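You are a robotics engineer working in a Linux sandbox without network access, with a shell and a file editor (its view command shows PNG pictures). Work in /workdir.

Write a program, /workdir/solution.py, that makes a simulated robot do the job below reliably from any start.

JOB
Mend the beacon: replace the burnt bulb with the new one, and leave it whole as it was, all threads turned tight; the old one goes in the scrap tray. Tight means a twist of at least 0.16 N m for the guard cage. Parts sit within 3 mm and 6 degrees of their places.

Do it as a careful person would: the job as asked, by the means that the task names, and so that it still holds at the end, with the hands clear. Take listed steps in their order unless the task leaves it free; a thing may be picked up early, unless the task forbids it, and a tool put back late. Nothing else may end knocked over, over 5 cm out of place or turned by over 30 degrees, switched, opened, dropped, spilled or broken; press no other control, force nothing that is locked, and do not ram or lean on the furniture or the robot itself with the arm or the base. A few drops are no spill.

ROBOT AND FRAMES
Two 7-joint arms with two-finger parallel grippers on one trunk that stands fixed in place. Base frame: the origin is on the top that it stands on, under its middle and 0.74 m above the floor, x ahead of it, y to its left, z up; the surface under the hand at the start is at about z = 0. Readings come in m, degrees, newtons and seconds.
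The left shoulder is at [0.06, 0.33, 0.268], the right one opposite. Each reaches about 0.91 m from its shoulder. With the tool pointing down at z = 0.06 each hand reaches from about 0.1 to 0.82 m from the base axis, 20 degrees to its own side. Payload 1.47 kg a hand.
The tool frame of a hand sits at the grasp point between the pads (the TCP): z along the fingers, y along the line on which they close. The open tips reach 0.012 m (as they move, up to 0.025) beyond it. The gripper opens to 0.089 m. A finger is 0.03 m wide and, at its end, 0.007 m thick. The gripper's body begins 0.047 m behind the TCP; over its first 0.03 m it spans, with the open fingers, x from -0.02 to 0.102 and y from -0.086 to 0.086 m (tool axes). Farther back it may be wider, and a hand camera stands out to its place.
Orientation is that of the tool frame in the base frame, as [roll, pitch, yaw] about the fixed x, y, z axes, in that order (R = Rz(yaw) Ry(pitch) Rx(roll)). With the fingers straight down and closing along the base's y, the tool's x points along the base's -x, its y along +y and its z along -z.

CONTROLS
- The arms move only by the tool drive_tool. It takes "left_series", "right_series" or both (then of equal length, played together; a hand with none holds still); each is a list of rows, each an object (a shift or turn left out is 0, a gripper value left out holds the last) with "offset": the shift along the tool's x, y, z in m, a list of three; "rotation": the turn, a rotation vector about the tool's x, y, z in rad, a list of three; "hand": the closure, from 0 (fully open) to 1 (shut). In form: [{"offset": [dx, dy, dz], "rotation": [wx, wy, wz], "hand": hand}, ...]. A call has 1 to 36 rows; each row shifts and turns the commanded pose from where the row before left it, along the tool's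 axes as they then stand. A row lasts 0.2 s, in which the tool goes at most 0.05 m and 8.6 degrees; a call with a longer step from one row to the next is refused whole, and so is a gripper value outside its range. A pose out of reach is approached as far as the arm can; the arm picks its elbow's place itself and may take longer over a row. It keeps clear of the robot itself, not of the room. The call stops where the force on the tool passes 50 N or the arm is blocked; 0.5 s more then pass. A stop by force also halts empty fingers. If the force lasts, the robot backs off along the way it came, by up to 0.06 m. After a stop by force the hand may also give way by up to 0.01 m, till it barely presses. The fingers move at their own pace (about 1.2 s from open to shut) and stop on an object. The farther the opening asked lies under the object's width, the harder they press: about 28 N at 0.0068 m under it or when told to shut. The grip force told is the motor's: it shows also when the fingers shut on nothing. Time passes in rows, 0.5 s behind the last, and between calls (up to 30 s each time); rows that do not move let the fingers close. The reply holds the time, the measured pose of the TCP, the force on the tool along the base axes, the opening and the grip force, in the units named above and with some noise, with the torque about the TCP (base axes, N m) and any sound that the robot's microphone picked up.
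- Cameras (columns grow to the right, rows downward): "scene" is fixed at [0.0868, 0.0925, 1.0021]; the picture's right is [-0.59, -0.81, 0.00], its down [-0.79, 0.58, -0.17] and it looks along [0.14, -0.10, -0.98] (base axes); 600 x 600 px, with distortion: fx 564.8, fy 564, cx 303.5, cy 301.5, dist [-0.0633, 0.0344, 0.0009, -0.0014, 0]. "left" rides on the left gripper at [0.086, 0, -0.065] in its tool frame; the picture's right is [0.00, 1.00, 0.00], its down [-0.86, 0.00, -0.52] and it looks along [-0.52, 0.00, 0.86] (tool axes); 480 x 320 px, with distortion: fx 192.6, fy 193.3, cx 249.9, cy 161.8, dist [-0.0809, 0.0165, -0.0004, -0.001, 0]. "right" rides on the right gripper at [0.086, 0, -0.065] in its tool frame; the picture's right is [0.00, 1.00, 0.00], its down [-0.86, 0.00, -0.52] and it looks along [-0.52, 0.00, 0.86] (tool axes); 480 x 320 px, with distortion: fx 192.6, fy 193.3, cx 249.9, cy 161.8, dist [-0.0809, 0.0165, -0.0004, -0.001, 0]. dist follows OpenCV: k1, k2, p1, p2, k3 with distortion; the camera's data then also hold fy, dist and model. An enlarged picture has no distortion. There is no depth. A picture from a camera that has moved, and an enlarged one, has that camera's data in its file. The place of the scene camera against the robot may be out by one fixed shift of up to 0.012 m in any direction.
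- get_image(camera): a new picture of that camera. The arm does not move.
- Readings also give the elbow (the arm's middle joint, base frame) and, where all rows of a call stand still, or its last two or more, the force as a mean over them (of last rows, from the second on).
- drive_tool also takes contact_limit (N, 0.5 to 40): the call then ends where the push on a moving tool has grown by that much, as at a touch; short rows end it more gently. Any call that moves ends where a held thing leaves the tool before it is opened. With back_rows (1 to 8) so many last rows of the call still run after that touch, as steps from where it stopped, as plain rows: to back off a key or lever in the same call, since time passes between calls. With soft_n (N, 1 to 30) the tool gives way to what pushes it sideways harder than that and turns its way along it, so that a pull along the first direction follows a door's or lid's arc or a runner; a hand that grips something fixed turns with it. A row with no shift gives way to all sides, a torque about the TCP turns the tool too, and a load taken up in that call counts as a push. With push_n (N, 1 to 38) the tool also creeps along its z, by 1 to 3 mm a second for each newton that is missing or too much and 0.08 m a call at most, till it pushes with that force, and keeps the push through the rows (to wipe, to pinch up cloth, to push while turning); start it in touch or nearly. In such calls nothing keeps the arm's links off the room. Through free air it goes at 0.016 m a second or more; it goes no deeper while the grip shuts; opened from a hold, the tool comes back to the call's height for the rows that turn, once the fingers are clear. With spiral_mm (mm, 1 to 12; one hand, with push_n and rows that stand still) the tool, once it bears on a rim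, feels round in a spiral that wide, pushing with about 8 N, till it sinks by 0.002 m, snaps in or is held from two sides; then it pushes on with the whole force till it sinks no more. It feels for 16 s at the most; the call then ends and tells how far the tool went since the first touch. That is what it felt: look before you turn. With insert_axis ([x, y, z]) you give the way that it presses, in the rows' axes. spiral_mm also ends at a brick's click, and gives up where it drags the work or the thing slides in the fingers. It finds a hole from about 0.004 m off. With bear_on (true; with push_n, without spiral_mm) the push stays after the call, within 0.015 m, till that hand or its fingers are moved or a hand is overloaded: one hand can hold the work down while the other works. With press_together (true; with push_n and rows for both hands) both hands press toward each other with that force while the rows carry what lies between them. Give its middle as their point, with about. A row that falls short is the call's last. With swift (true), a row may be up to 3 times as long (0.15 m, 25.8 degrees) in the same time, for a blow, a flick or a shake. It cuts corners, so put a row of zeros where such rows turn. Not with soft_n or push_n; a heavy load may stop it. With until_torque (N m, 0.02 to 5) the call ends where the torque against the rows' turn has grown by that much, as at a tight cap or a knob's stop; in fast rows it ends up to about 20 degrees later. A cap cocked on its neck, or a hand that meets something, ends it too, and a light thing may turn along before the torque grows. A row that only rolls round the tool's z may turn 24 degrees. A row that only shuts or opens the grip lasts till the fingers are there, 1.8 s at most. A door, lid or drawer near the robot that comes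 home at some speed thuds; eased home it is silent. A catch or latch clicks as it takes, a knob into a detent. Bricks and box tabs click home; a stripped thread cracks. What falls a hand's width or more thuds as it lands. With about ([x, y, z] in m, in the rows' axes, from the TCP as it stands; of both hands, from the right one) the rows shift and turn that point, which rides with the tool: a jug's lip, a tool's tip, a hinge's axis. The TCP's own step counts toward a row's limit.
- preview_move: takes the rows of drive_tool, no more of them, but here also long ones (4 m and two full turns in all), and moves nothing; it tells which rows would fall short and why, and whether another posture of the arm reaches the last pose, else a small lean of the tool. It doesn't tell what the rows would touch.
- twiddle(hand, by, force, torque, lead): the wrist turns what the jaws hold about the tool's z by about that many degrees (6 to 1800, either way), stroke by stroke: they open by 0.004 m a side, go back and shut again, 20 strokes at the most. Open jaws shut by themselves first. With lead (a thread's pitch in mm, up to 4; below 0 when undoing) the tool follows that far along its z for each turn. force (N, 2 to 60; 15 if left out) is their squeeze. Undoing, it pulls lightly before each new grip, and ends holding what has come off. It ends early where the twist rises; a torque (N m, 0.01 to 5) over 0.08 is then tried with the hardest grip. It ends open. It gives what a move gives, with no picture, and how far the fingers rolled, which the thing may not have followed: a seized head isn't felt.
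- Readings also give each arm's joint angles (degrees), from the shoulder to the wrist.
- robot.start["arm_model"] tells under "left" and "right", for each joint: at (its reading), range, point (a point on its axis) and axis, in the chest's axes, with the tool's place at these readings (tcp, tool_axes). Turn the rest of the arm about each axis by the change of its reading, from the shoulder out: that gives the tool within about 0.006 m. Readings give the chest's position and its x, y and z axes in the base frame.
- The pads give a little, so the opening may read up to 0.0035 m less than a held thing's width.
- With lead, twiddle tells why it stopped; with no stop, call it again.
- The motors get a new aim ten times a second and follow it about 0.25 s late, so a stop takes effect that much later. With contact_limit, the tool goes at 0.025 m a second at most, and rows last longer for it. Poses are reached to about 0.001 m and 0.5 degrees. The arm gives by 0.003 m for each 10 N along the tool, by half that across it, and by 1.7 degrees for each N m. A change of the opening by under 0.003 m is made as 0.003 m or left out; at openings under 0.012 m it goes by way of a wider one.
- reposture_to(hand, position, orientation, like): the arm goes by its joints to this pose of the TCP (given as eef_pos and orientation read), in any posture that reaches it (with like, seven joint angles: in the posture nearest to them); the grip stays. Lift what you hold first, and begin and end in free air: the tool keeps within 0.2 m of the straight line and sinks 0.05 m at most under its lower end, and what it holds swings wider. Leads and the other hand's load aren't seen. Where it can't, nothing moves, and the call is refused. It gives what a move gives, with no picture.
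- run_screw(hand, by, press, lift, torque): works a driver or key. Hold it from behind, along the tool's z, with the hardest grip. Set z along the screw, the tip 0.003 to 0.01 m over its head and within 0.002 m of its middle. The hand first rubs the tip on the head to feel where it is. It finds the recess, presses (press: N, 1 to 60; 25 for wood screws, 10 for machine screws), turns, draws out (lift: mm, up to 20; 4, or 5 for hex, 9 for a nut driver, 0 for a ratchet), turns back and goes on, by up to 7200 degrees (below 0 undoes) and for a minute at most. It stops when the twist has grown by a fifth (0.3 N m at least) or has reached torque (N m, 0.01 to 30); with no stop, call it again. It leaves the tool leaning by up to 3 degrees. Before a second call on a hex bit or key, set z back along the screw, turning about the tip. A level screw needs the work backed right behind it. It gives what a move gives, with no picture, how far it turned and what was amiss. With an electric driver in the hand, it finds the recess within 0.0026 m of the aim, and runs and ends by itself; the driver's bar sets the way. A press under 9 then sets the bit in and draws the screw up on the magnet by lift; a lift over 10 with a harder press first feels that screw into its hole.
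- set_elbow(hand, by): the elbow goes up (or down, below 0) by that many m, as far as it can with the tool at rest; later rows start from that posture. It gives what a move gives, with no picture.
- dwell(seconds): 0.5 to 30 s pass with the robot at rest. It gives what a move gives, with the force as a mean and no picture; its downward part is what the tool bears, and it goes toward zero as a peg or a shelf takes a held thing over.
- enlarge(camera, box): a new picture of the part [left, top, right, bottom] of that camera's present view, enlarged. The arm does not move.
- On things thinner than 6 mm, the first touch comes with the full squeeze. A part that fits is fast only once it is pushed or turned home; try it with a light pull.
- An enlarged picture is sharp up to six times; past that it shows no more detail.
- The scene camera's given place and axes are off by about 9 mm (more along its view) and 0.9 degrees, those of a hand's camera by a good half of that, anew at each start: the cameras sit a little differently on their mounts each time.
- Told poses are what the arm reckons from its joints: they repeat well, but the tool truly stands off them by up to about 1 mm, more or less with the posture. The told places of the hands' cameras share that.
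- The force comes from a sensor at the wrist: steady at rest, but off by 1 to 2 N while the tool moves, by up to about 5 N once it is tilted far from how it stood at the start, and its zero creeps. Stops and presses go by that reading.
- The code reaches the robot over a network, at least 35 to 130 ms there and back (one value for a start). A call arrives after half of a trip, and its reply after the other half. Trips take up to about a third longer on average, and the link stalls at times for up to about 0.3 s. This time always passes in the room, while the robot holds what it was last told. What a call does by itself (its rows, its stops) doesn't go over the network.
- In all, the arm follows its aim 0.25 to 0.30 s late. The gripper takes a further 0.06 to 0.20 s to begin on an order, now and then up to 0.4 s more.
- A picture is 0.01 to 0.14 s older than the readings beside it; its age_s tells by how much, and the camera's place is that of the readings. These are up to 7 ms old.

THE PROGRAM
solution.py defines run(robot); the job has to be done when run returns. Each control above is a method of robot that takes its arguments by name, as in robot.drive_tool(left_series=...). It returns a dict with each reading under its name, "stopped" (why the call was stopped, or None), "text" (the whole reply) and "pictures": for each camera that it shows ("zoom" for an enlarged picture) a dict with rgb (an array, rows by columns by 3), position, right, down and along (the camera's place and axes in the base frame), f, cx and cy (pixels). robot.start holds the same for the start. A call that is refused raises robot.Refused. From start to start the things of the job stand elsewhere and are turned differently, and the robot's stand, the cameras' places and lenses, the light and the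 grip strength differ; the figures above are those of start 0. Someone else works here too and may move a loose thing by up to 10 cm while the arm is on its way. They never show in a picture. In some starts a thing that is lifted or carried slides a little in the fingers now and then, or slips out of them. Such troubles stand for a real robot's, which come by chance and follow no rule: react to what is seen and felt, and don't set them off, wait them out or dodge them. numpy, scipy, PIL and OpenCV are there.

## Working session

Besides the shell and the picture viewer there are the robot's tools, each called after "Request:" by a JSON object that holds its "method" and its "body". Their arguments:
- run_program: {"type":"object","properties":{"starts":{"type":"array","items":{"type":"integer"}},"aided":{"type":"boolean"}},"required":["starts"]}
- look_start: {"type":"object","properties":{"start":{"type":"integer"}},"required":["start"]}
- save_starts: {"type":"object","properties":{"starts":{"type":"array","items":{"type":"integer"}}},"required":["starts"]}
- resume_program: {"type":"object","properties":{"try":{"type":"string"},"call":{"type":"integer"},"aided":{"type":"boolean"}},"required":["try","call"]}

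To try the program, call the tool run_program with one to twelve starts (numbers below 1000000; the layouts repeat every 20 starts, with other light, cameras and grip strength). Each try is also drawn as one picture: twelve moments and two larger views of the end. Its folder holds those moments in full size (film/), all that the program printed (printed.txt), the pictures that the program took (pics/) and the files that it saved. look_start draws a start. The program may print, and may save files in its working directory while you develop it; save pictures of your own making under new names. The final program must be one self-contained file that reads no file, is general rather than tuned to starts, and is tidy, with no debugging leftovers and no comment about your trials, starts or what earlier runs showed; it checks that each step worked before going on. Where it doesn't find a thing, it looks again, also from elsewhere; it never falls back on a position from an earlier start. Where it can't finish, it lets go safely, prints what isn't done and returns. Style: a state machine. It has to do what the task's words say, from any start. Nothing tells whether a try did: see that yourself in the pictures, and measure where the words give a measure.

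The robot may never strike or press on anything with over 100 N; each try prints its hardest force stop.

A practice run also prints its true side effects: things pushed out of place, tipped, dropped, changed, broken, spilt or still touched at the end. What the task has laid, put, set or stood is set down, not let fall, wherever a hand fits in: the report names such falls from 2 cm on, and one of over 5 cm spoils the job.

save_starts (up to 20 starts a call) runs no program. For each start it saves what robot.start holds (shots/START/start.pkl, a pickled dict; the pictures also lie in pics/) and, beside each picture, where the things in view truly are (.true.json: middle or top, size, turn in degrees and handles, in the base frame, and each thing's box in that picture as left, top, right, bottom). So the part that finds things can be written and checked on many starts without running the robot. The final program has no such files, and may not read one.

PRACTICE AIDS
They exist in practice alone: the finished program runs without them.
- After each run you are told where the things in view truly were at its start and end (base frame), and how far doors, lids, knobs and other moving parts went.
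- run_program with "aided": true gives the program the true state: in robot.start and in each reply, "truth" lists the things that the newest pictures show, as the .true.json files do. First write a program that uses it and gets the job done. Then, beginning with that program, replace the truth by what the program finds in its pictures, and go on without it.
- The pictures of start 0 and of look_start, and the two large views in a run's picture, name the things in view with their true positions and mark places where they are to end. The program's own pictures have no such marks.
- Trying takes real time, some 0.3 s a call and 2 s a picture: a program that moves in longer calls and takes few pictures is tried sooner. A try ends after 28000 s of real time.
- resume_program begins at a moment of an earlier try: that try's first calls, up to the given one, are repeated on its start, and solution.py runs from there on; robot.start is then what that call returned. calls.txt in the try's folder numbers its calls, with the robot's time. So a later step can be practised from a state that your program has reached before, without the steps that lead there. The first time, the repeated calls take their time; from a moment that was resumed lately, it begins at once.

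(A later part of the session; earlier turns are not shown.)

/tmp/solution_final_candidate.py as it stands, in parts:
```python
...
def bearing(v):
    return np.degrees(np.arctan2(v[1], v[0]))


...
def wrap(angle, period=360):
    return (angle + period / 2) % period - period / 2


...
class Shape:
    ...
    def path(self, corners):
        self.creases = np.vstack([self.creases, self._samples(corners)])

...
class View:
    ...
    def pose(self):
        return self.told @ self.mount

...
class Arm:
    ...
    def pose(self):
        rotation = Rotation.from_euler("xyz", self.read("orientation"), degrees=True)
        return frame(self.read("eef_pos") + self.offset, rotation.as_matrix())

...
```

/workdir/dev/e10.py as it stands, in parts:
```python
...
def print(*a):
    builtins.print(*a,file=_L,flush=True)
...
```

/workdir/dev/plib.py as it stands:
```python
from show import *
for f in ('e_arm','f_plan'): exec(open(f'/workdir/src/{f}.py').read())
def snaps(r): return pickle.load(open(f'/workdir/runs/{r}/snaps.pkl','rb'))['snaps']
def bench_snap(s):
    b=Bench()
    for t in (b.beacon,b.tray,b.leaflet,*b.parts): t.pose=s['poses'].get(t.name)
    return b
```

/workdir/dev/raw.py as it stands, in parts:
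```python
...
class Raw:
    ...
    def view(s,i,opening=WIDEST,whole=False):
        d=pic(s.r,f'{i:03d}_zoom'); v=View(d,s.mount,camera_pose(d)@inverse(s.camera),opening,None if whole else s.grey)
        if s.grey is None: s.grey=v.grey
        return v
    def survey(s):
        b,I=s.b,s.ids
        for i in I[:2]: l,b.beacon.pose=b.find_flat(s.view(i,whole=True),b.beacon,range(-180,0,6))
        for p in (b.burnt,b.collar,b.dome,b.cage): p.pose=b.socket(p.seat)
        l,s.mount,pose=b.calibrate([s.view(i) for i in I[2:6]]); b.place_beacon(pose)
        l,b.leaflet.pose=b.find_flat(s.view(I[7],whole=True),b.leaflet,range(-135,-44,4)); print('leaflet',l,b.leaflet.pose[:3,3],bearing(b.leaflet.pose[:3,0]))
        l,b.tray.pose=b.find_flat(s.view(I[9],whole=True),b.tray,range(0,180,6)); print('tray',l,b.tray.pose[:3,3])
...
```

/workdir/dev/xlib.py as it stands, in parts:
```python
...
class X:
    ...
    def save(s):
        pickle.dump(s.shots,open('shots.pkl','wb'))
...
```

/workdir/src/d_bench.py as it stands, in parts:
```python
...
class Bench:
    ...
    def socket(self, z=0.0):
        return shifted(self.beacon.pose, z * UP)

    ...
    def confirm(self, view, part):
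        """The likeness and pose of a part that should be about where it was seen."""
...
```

View /workdir/my/end062.png

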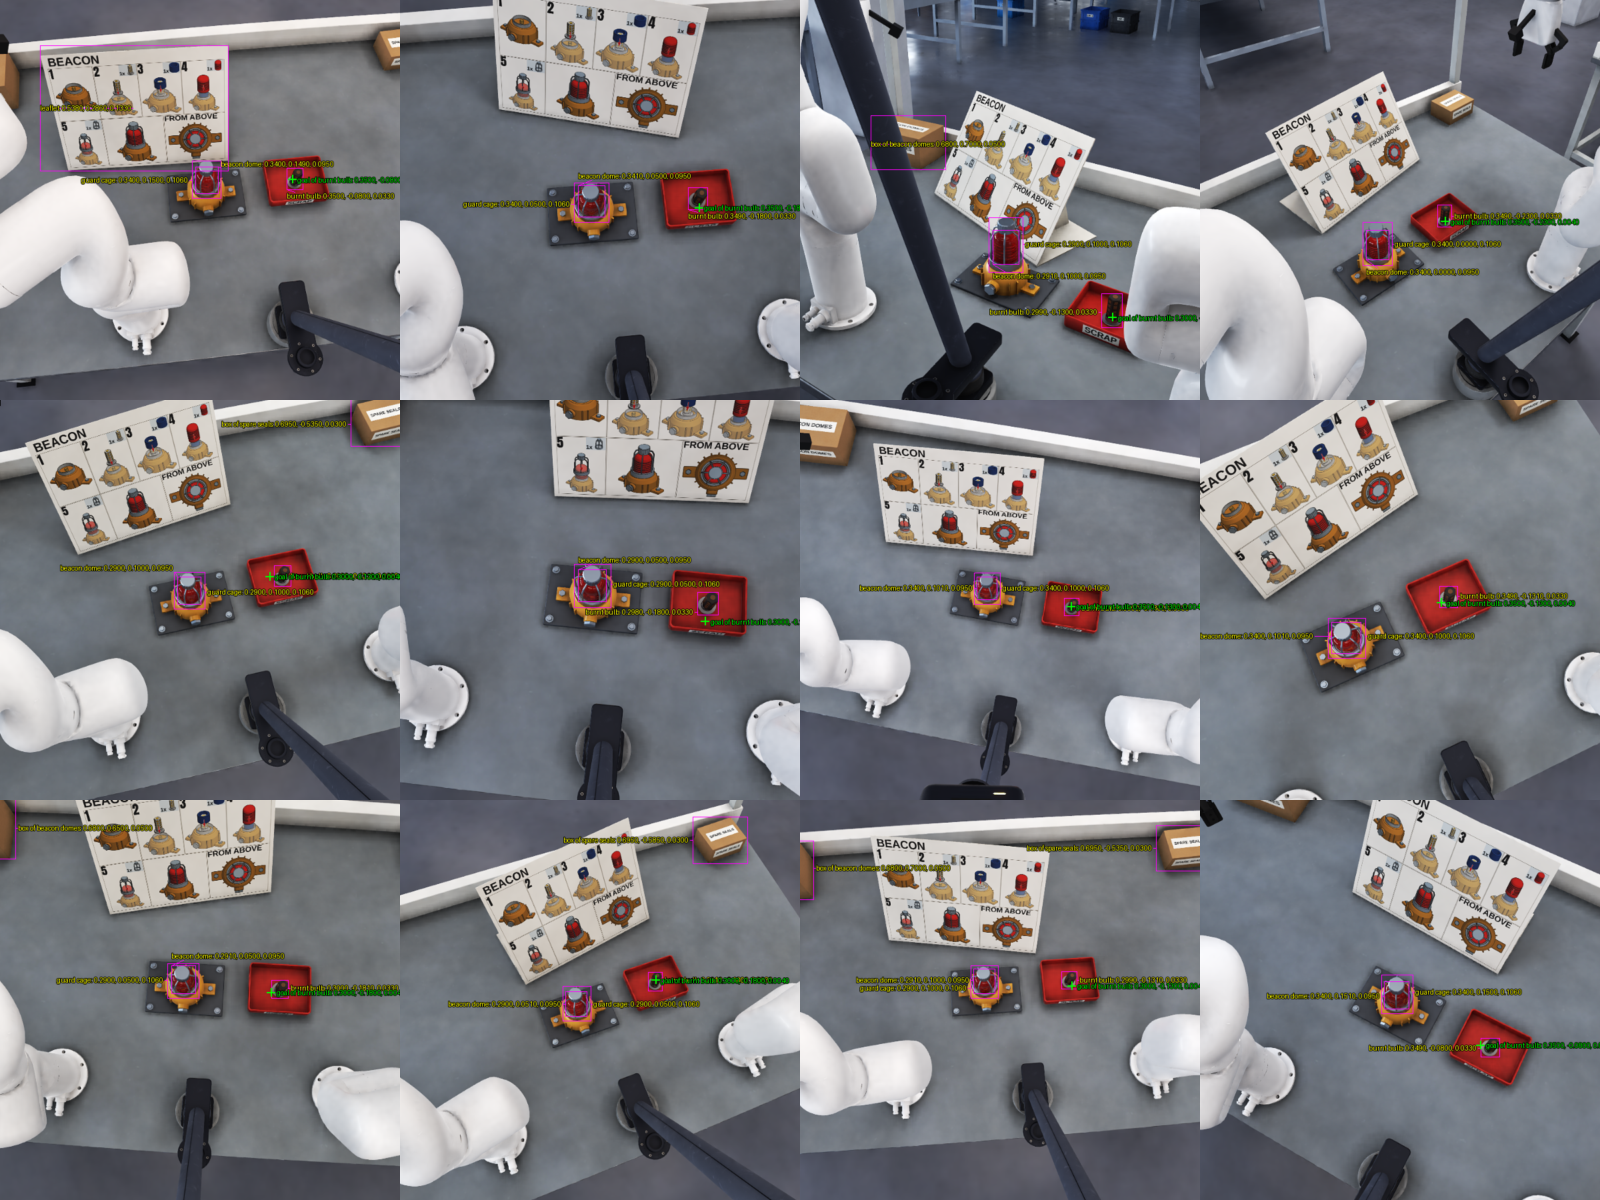

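View /workdir/my/all616.png

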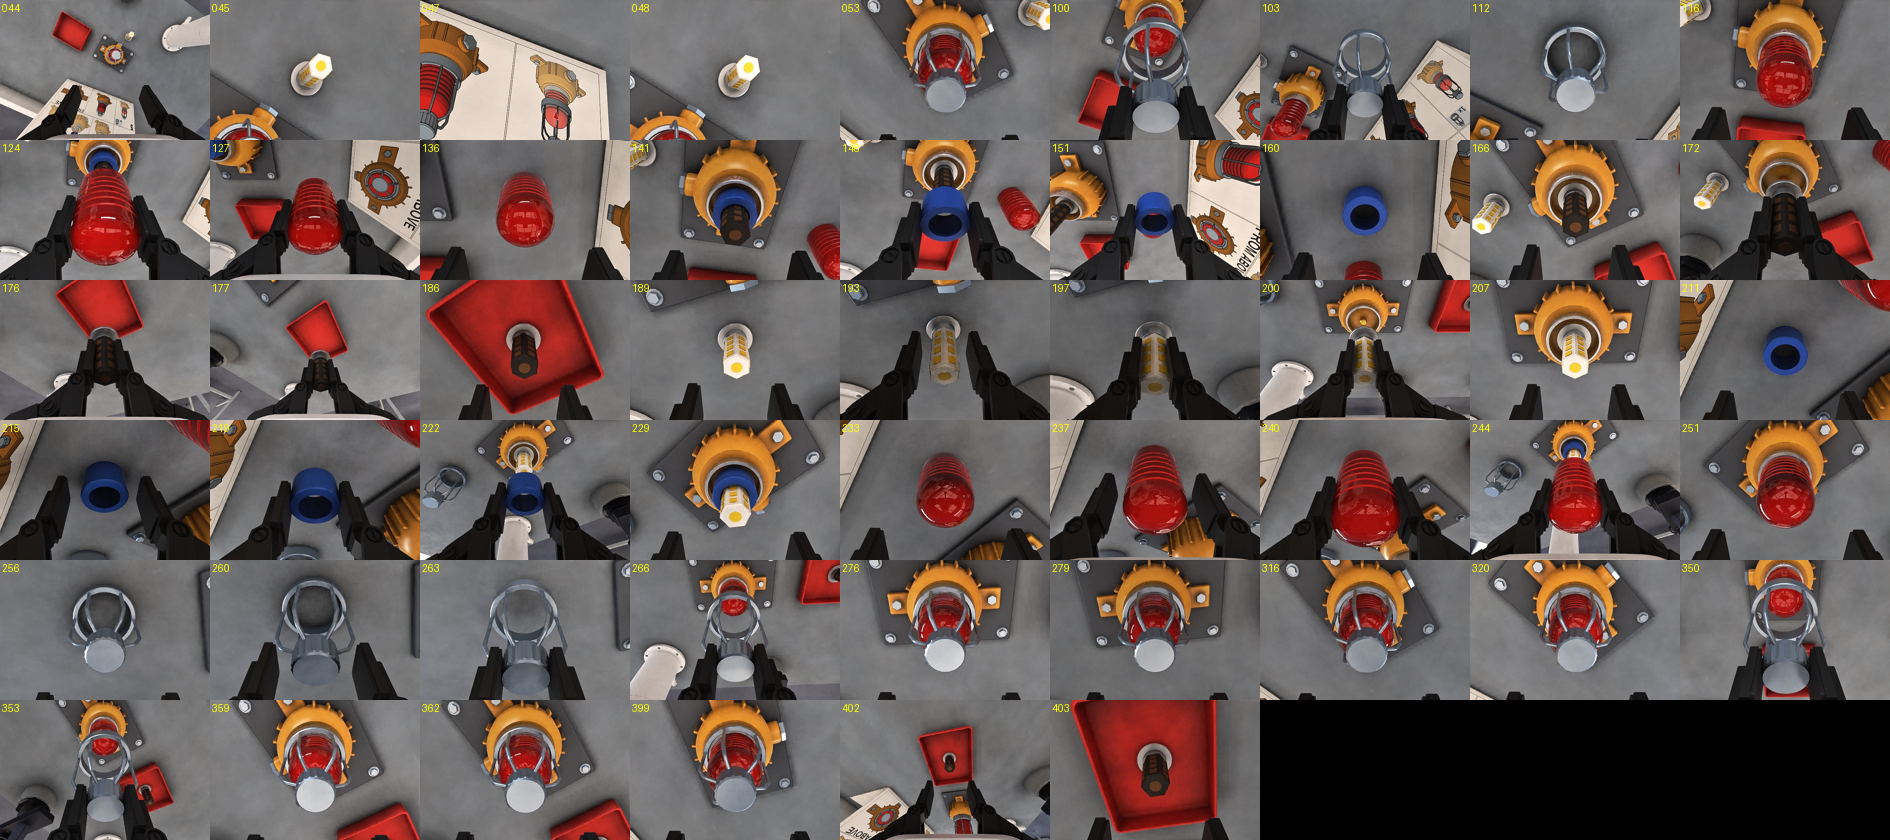

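View /workdir/my/all618.png

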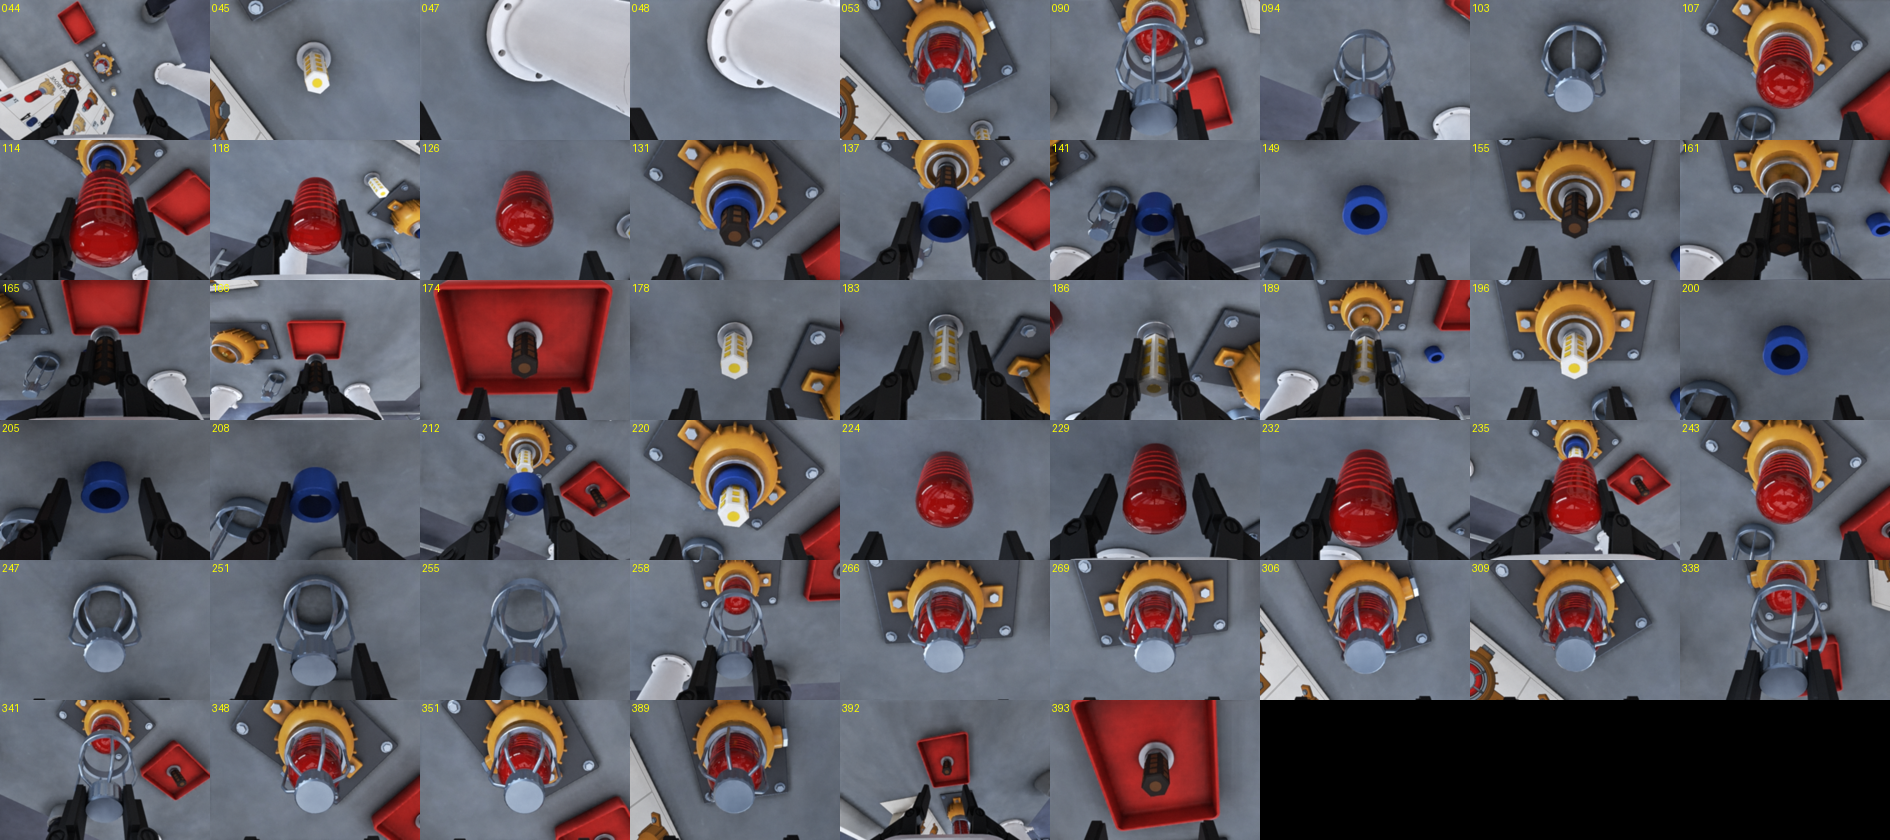

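```bash
cd /workdir && python - <<'E'
from PIL import Image, ImageDraw
import numpy as np, glob
def sheet(s):
    fs=sorted(glob.glob(f'runs/062_start{s}/pics/*_zoom.png'))[10:]
    W=Image.new('RGB',(12*160,107*((len(fs)+11)//12)+8))
    for i,f in enumerate(fs):
        im=Image.open(f).convert('RGB').resize((160,107)); ImageDraw.Draw(im).text((2,2),f'{s}:'+f.split('/')[-1][:3],fill='yellow'); W.paste(im,(160*(i%12),107*(i//12)))
    return np.array(W)
Image.fromarray(np.vstack([sheet(s) for s in (612,620,625)])).save('my/allA.png')
Image.fromarray(np.vstack([sheet(s) for s in (614,621,622)])).save('my/allB.png')
E
cat > /tmp/q2.py <<'E'
import sys; sys.path.insert(0,'/workdir/dev')
from raw import *
for run,i in (('062_start616',316),('062_start618',306)):
    R=Raw(run); R.survey(); b=R.b
    for p in (b.bulb,b.collar,b.dome,b.cage): p.pose=b.socket(p.seat)
    b.burnt.pose=None
    l,p=b.confirm(R.view(i,0.054),b.cage); print(run,round(l,2),((p[:3,3]-b.socket()[:3,3])*1000).round(1),'spin',round(wrap(bearing(p[:3,0])-bearing(b.beacon.pose[:3,0]),60),1))
E
python /tmp/q2.py | grep ^062
```

```text
062_start616 0.68 [ 0.2  0.2 58. ] spin -15.0
062_start618 0.6 [-0.1  0.2 58. ] spin -6.3
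```

View /workdir/my/allA.png

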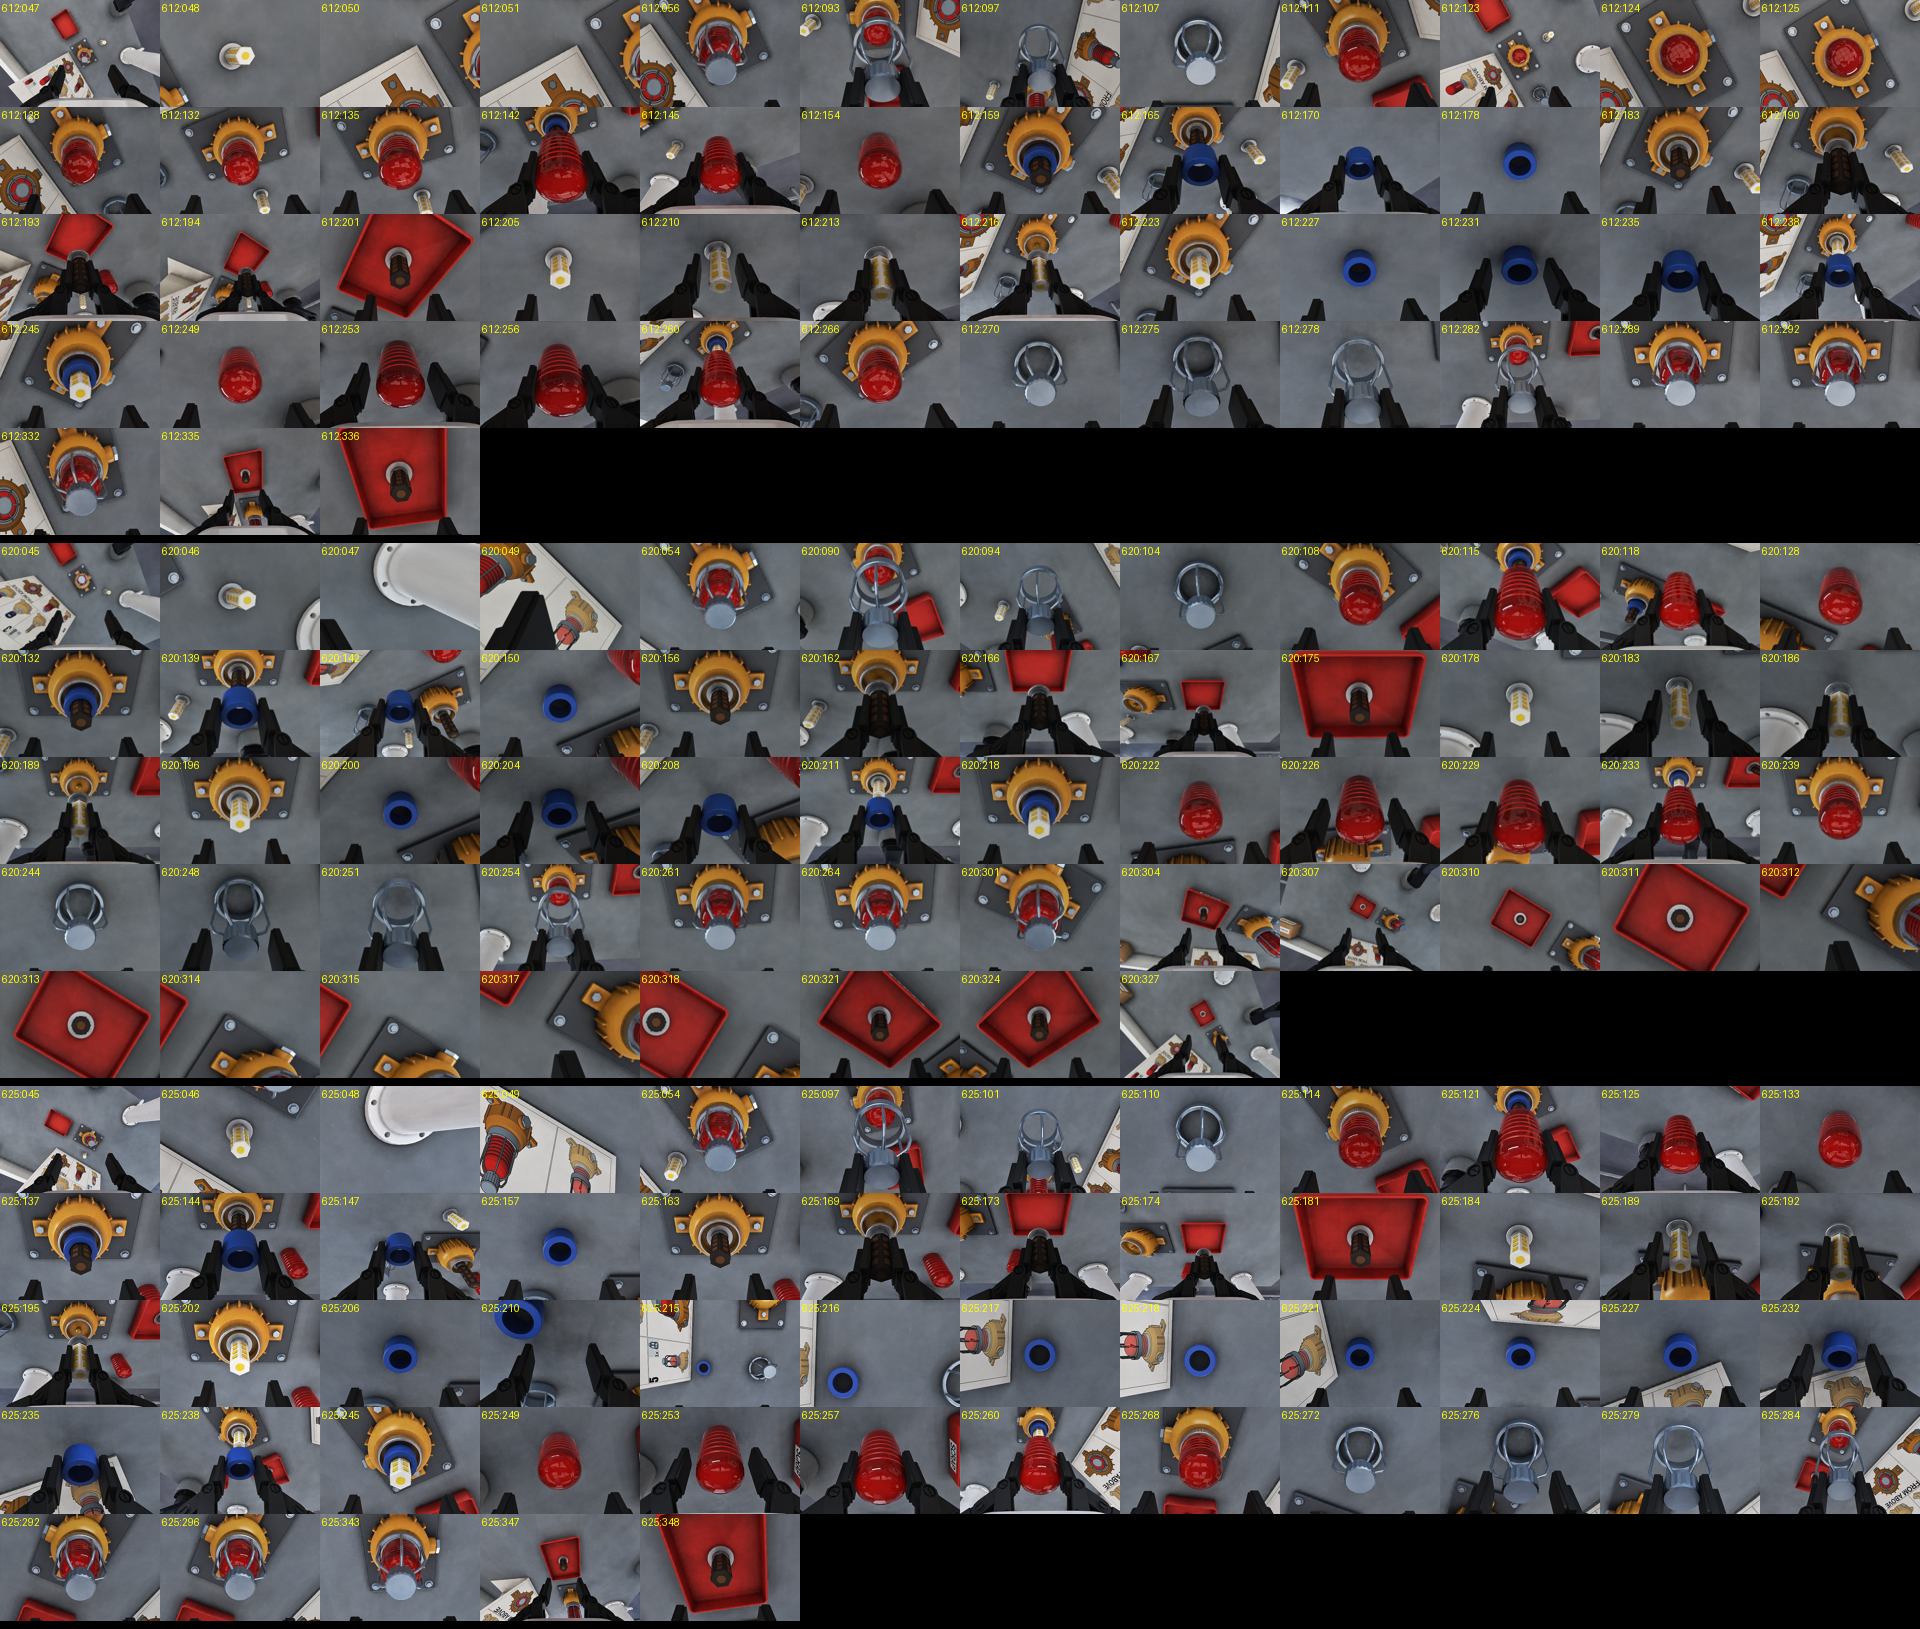

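View /workdir/my/allB.png

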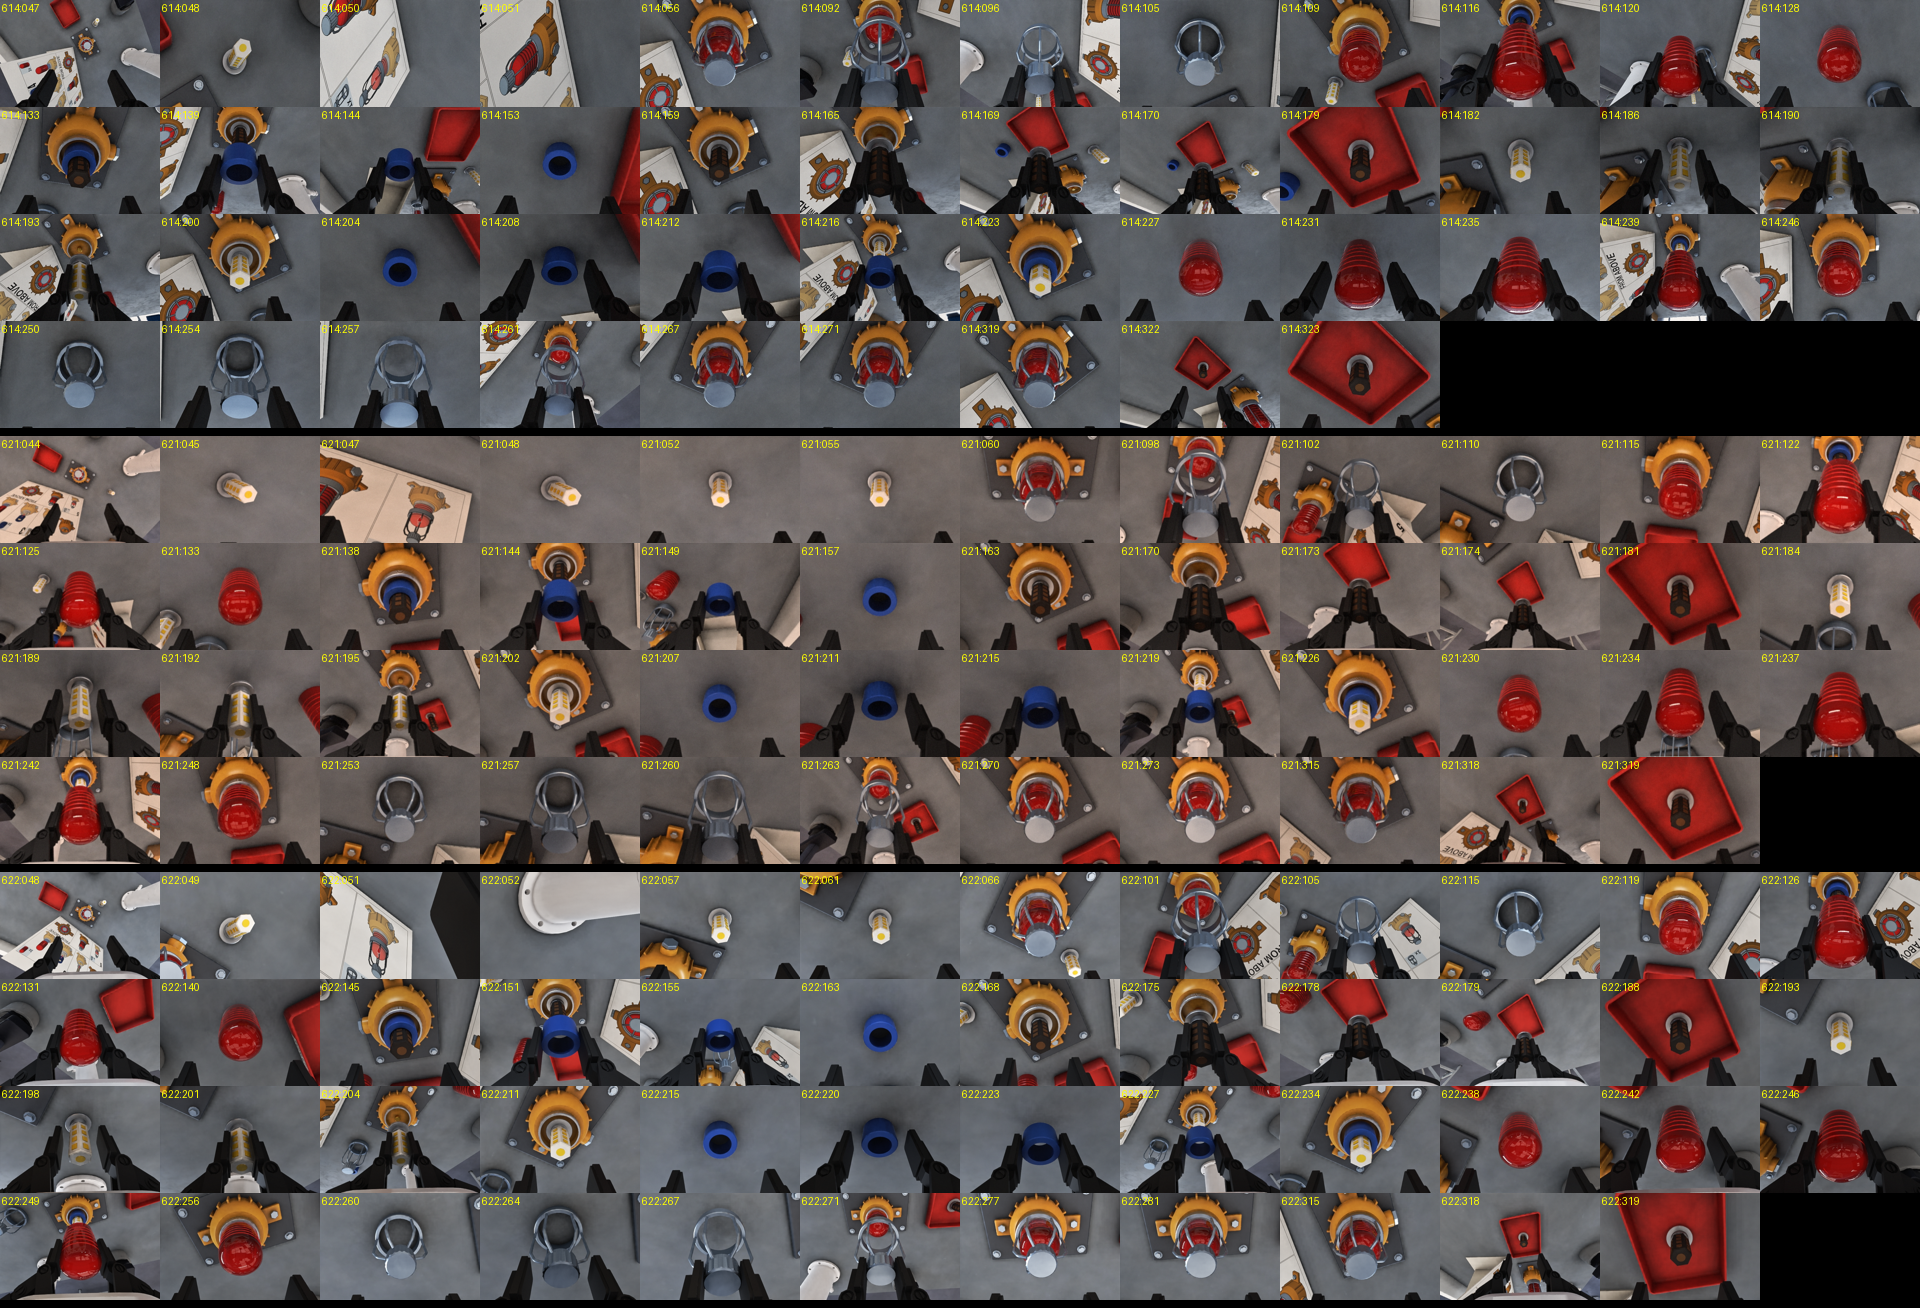

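```bash
cd /workdir && cmp solution.py runs/062_start612/solution.py && echo same-as-tested; grep -nE "open\(|pickle|truth|harness|_log|imwrite" solution.py; awk 'length>120' solution.py | wc -l; tail -4 solution.py
```

```text
same-as-tested
0


def run(robot):
    Job(robot).run()
```

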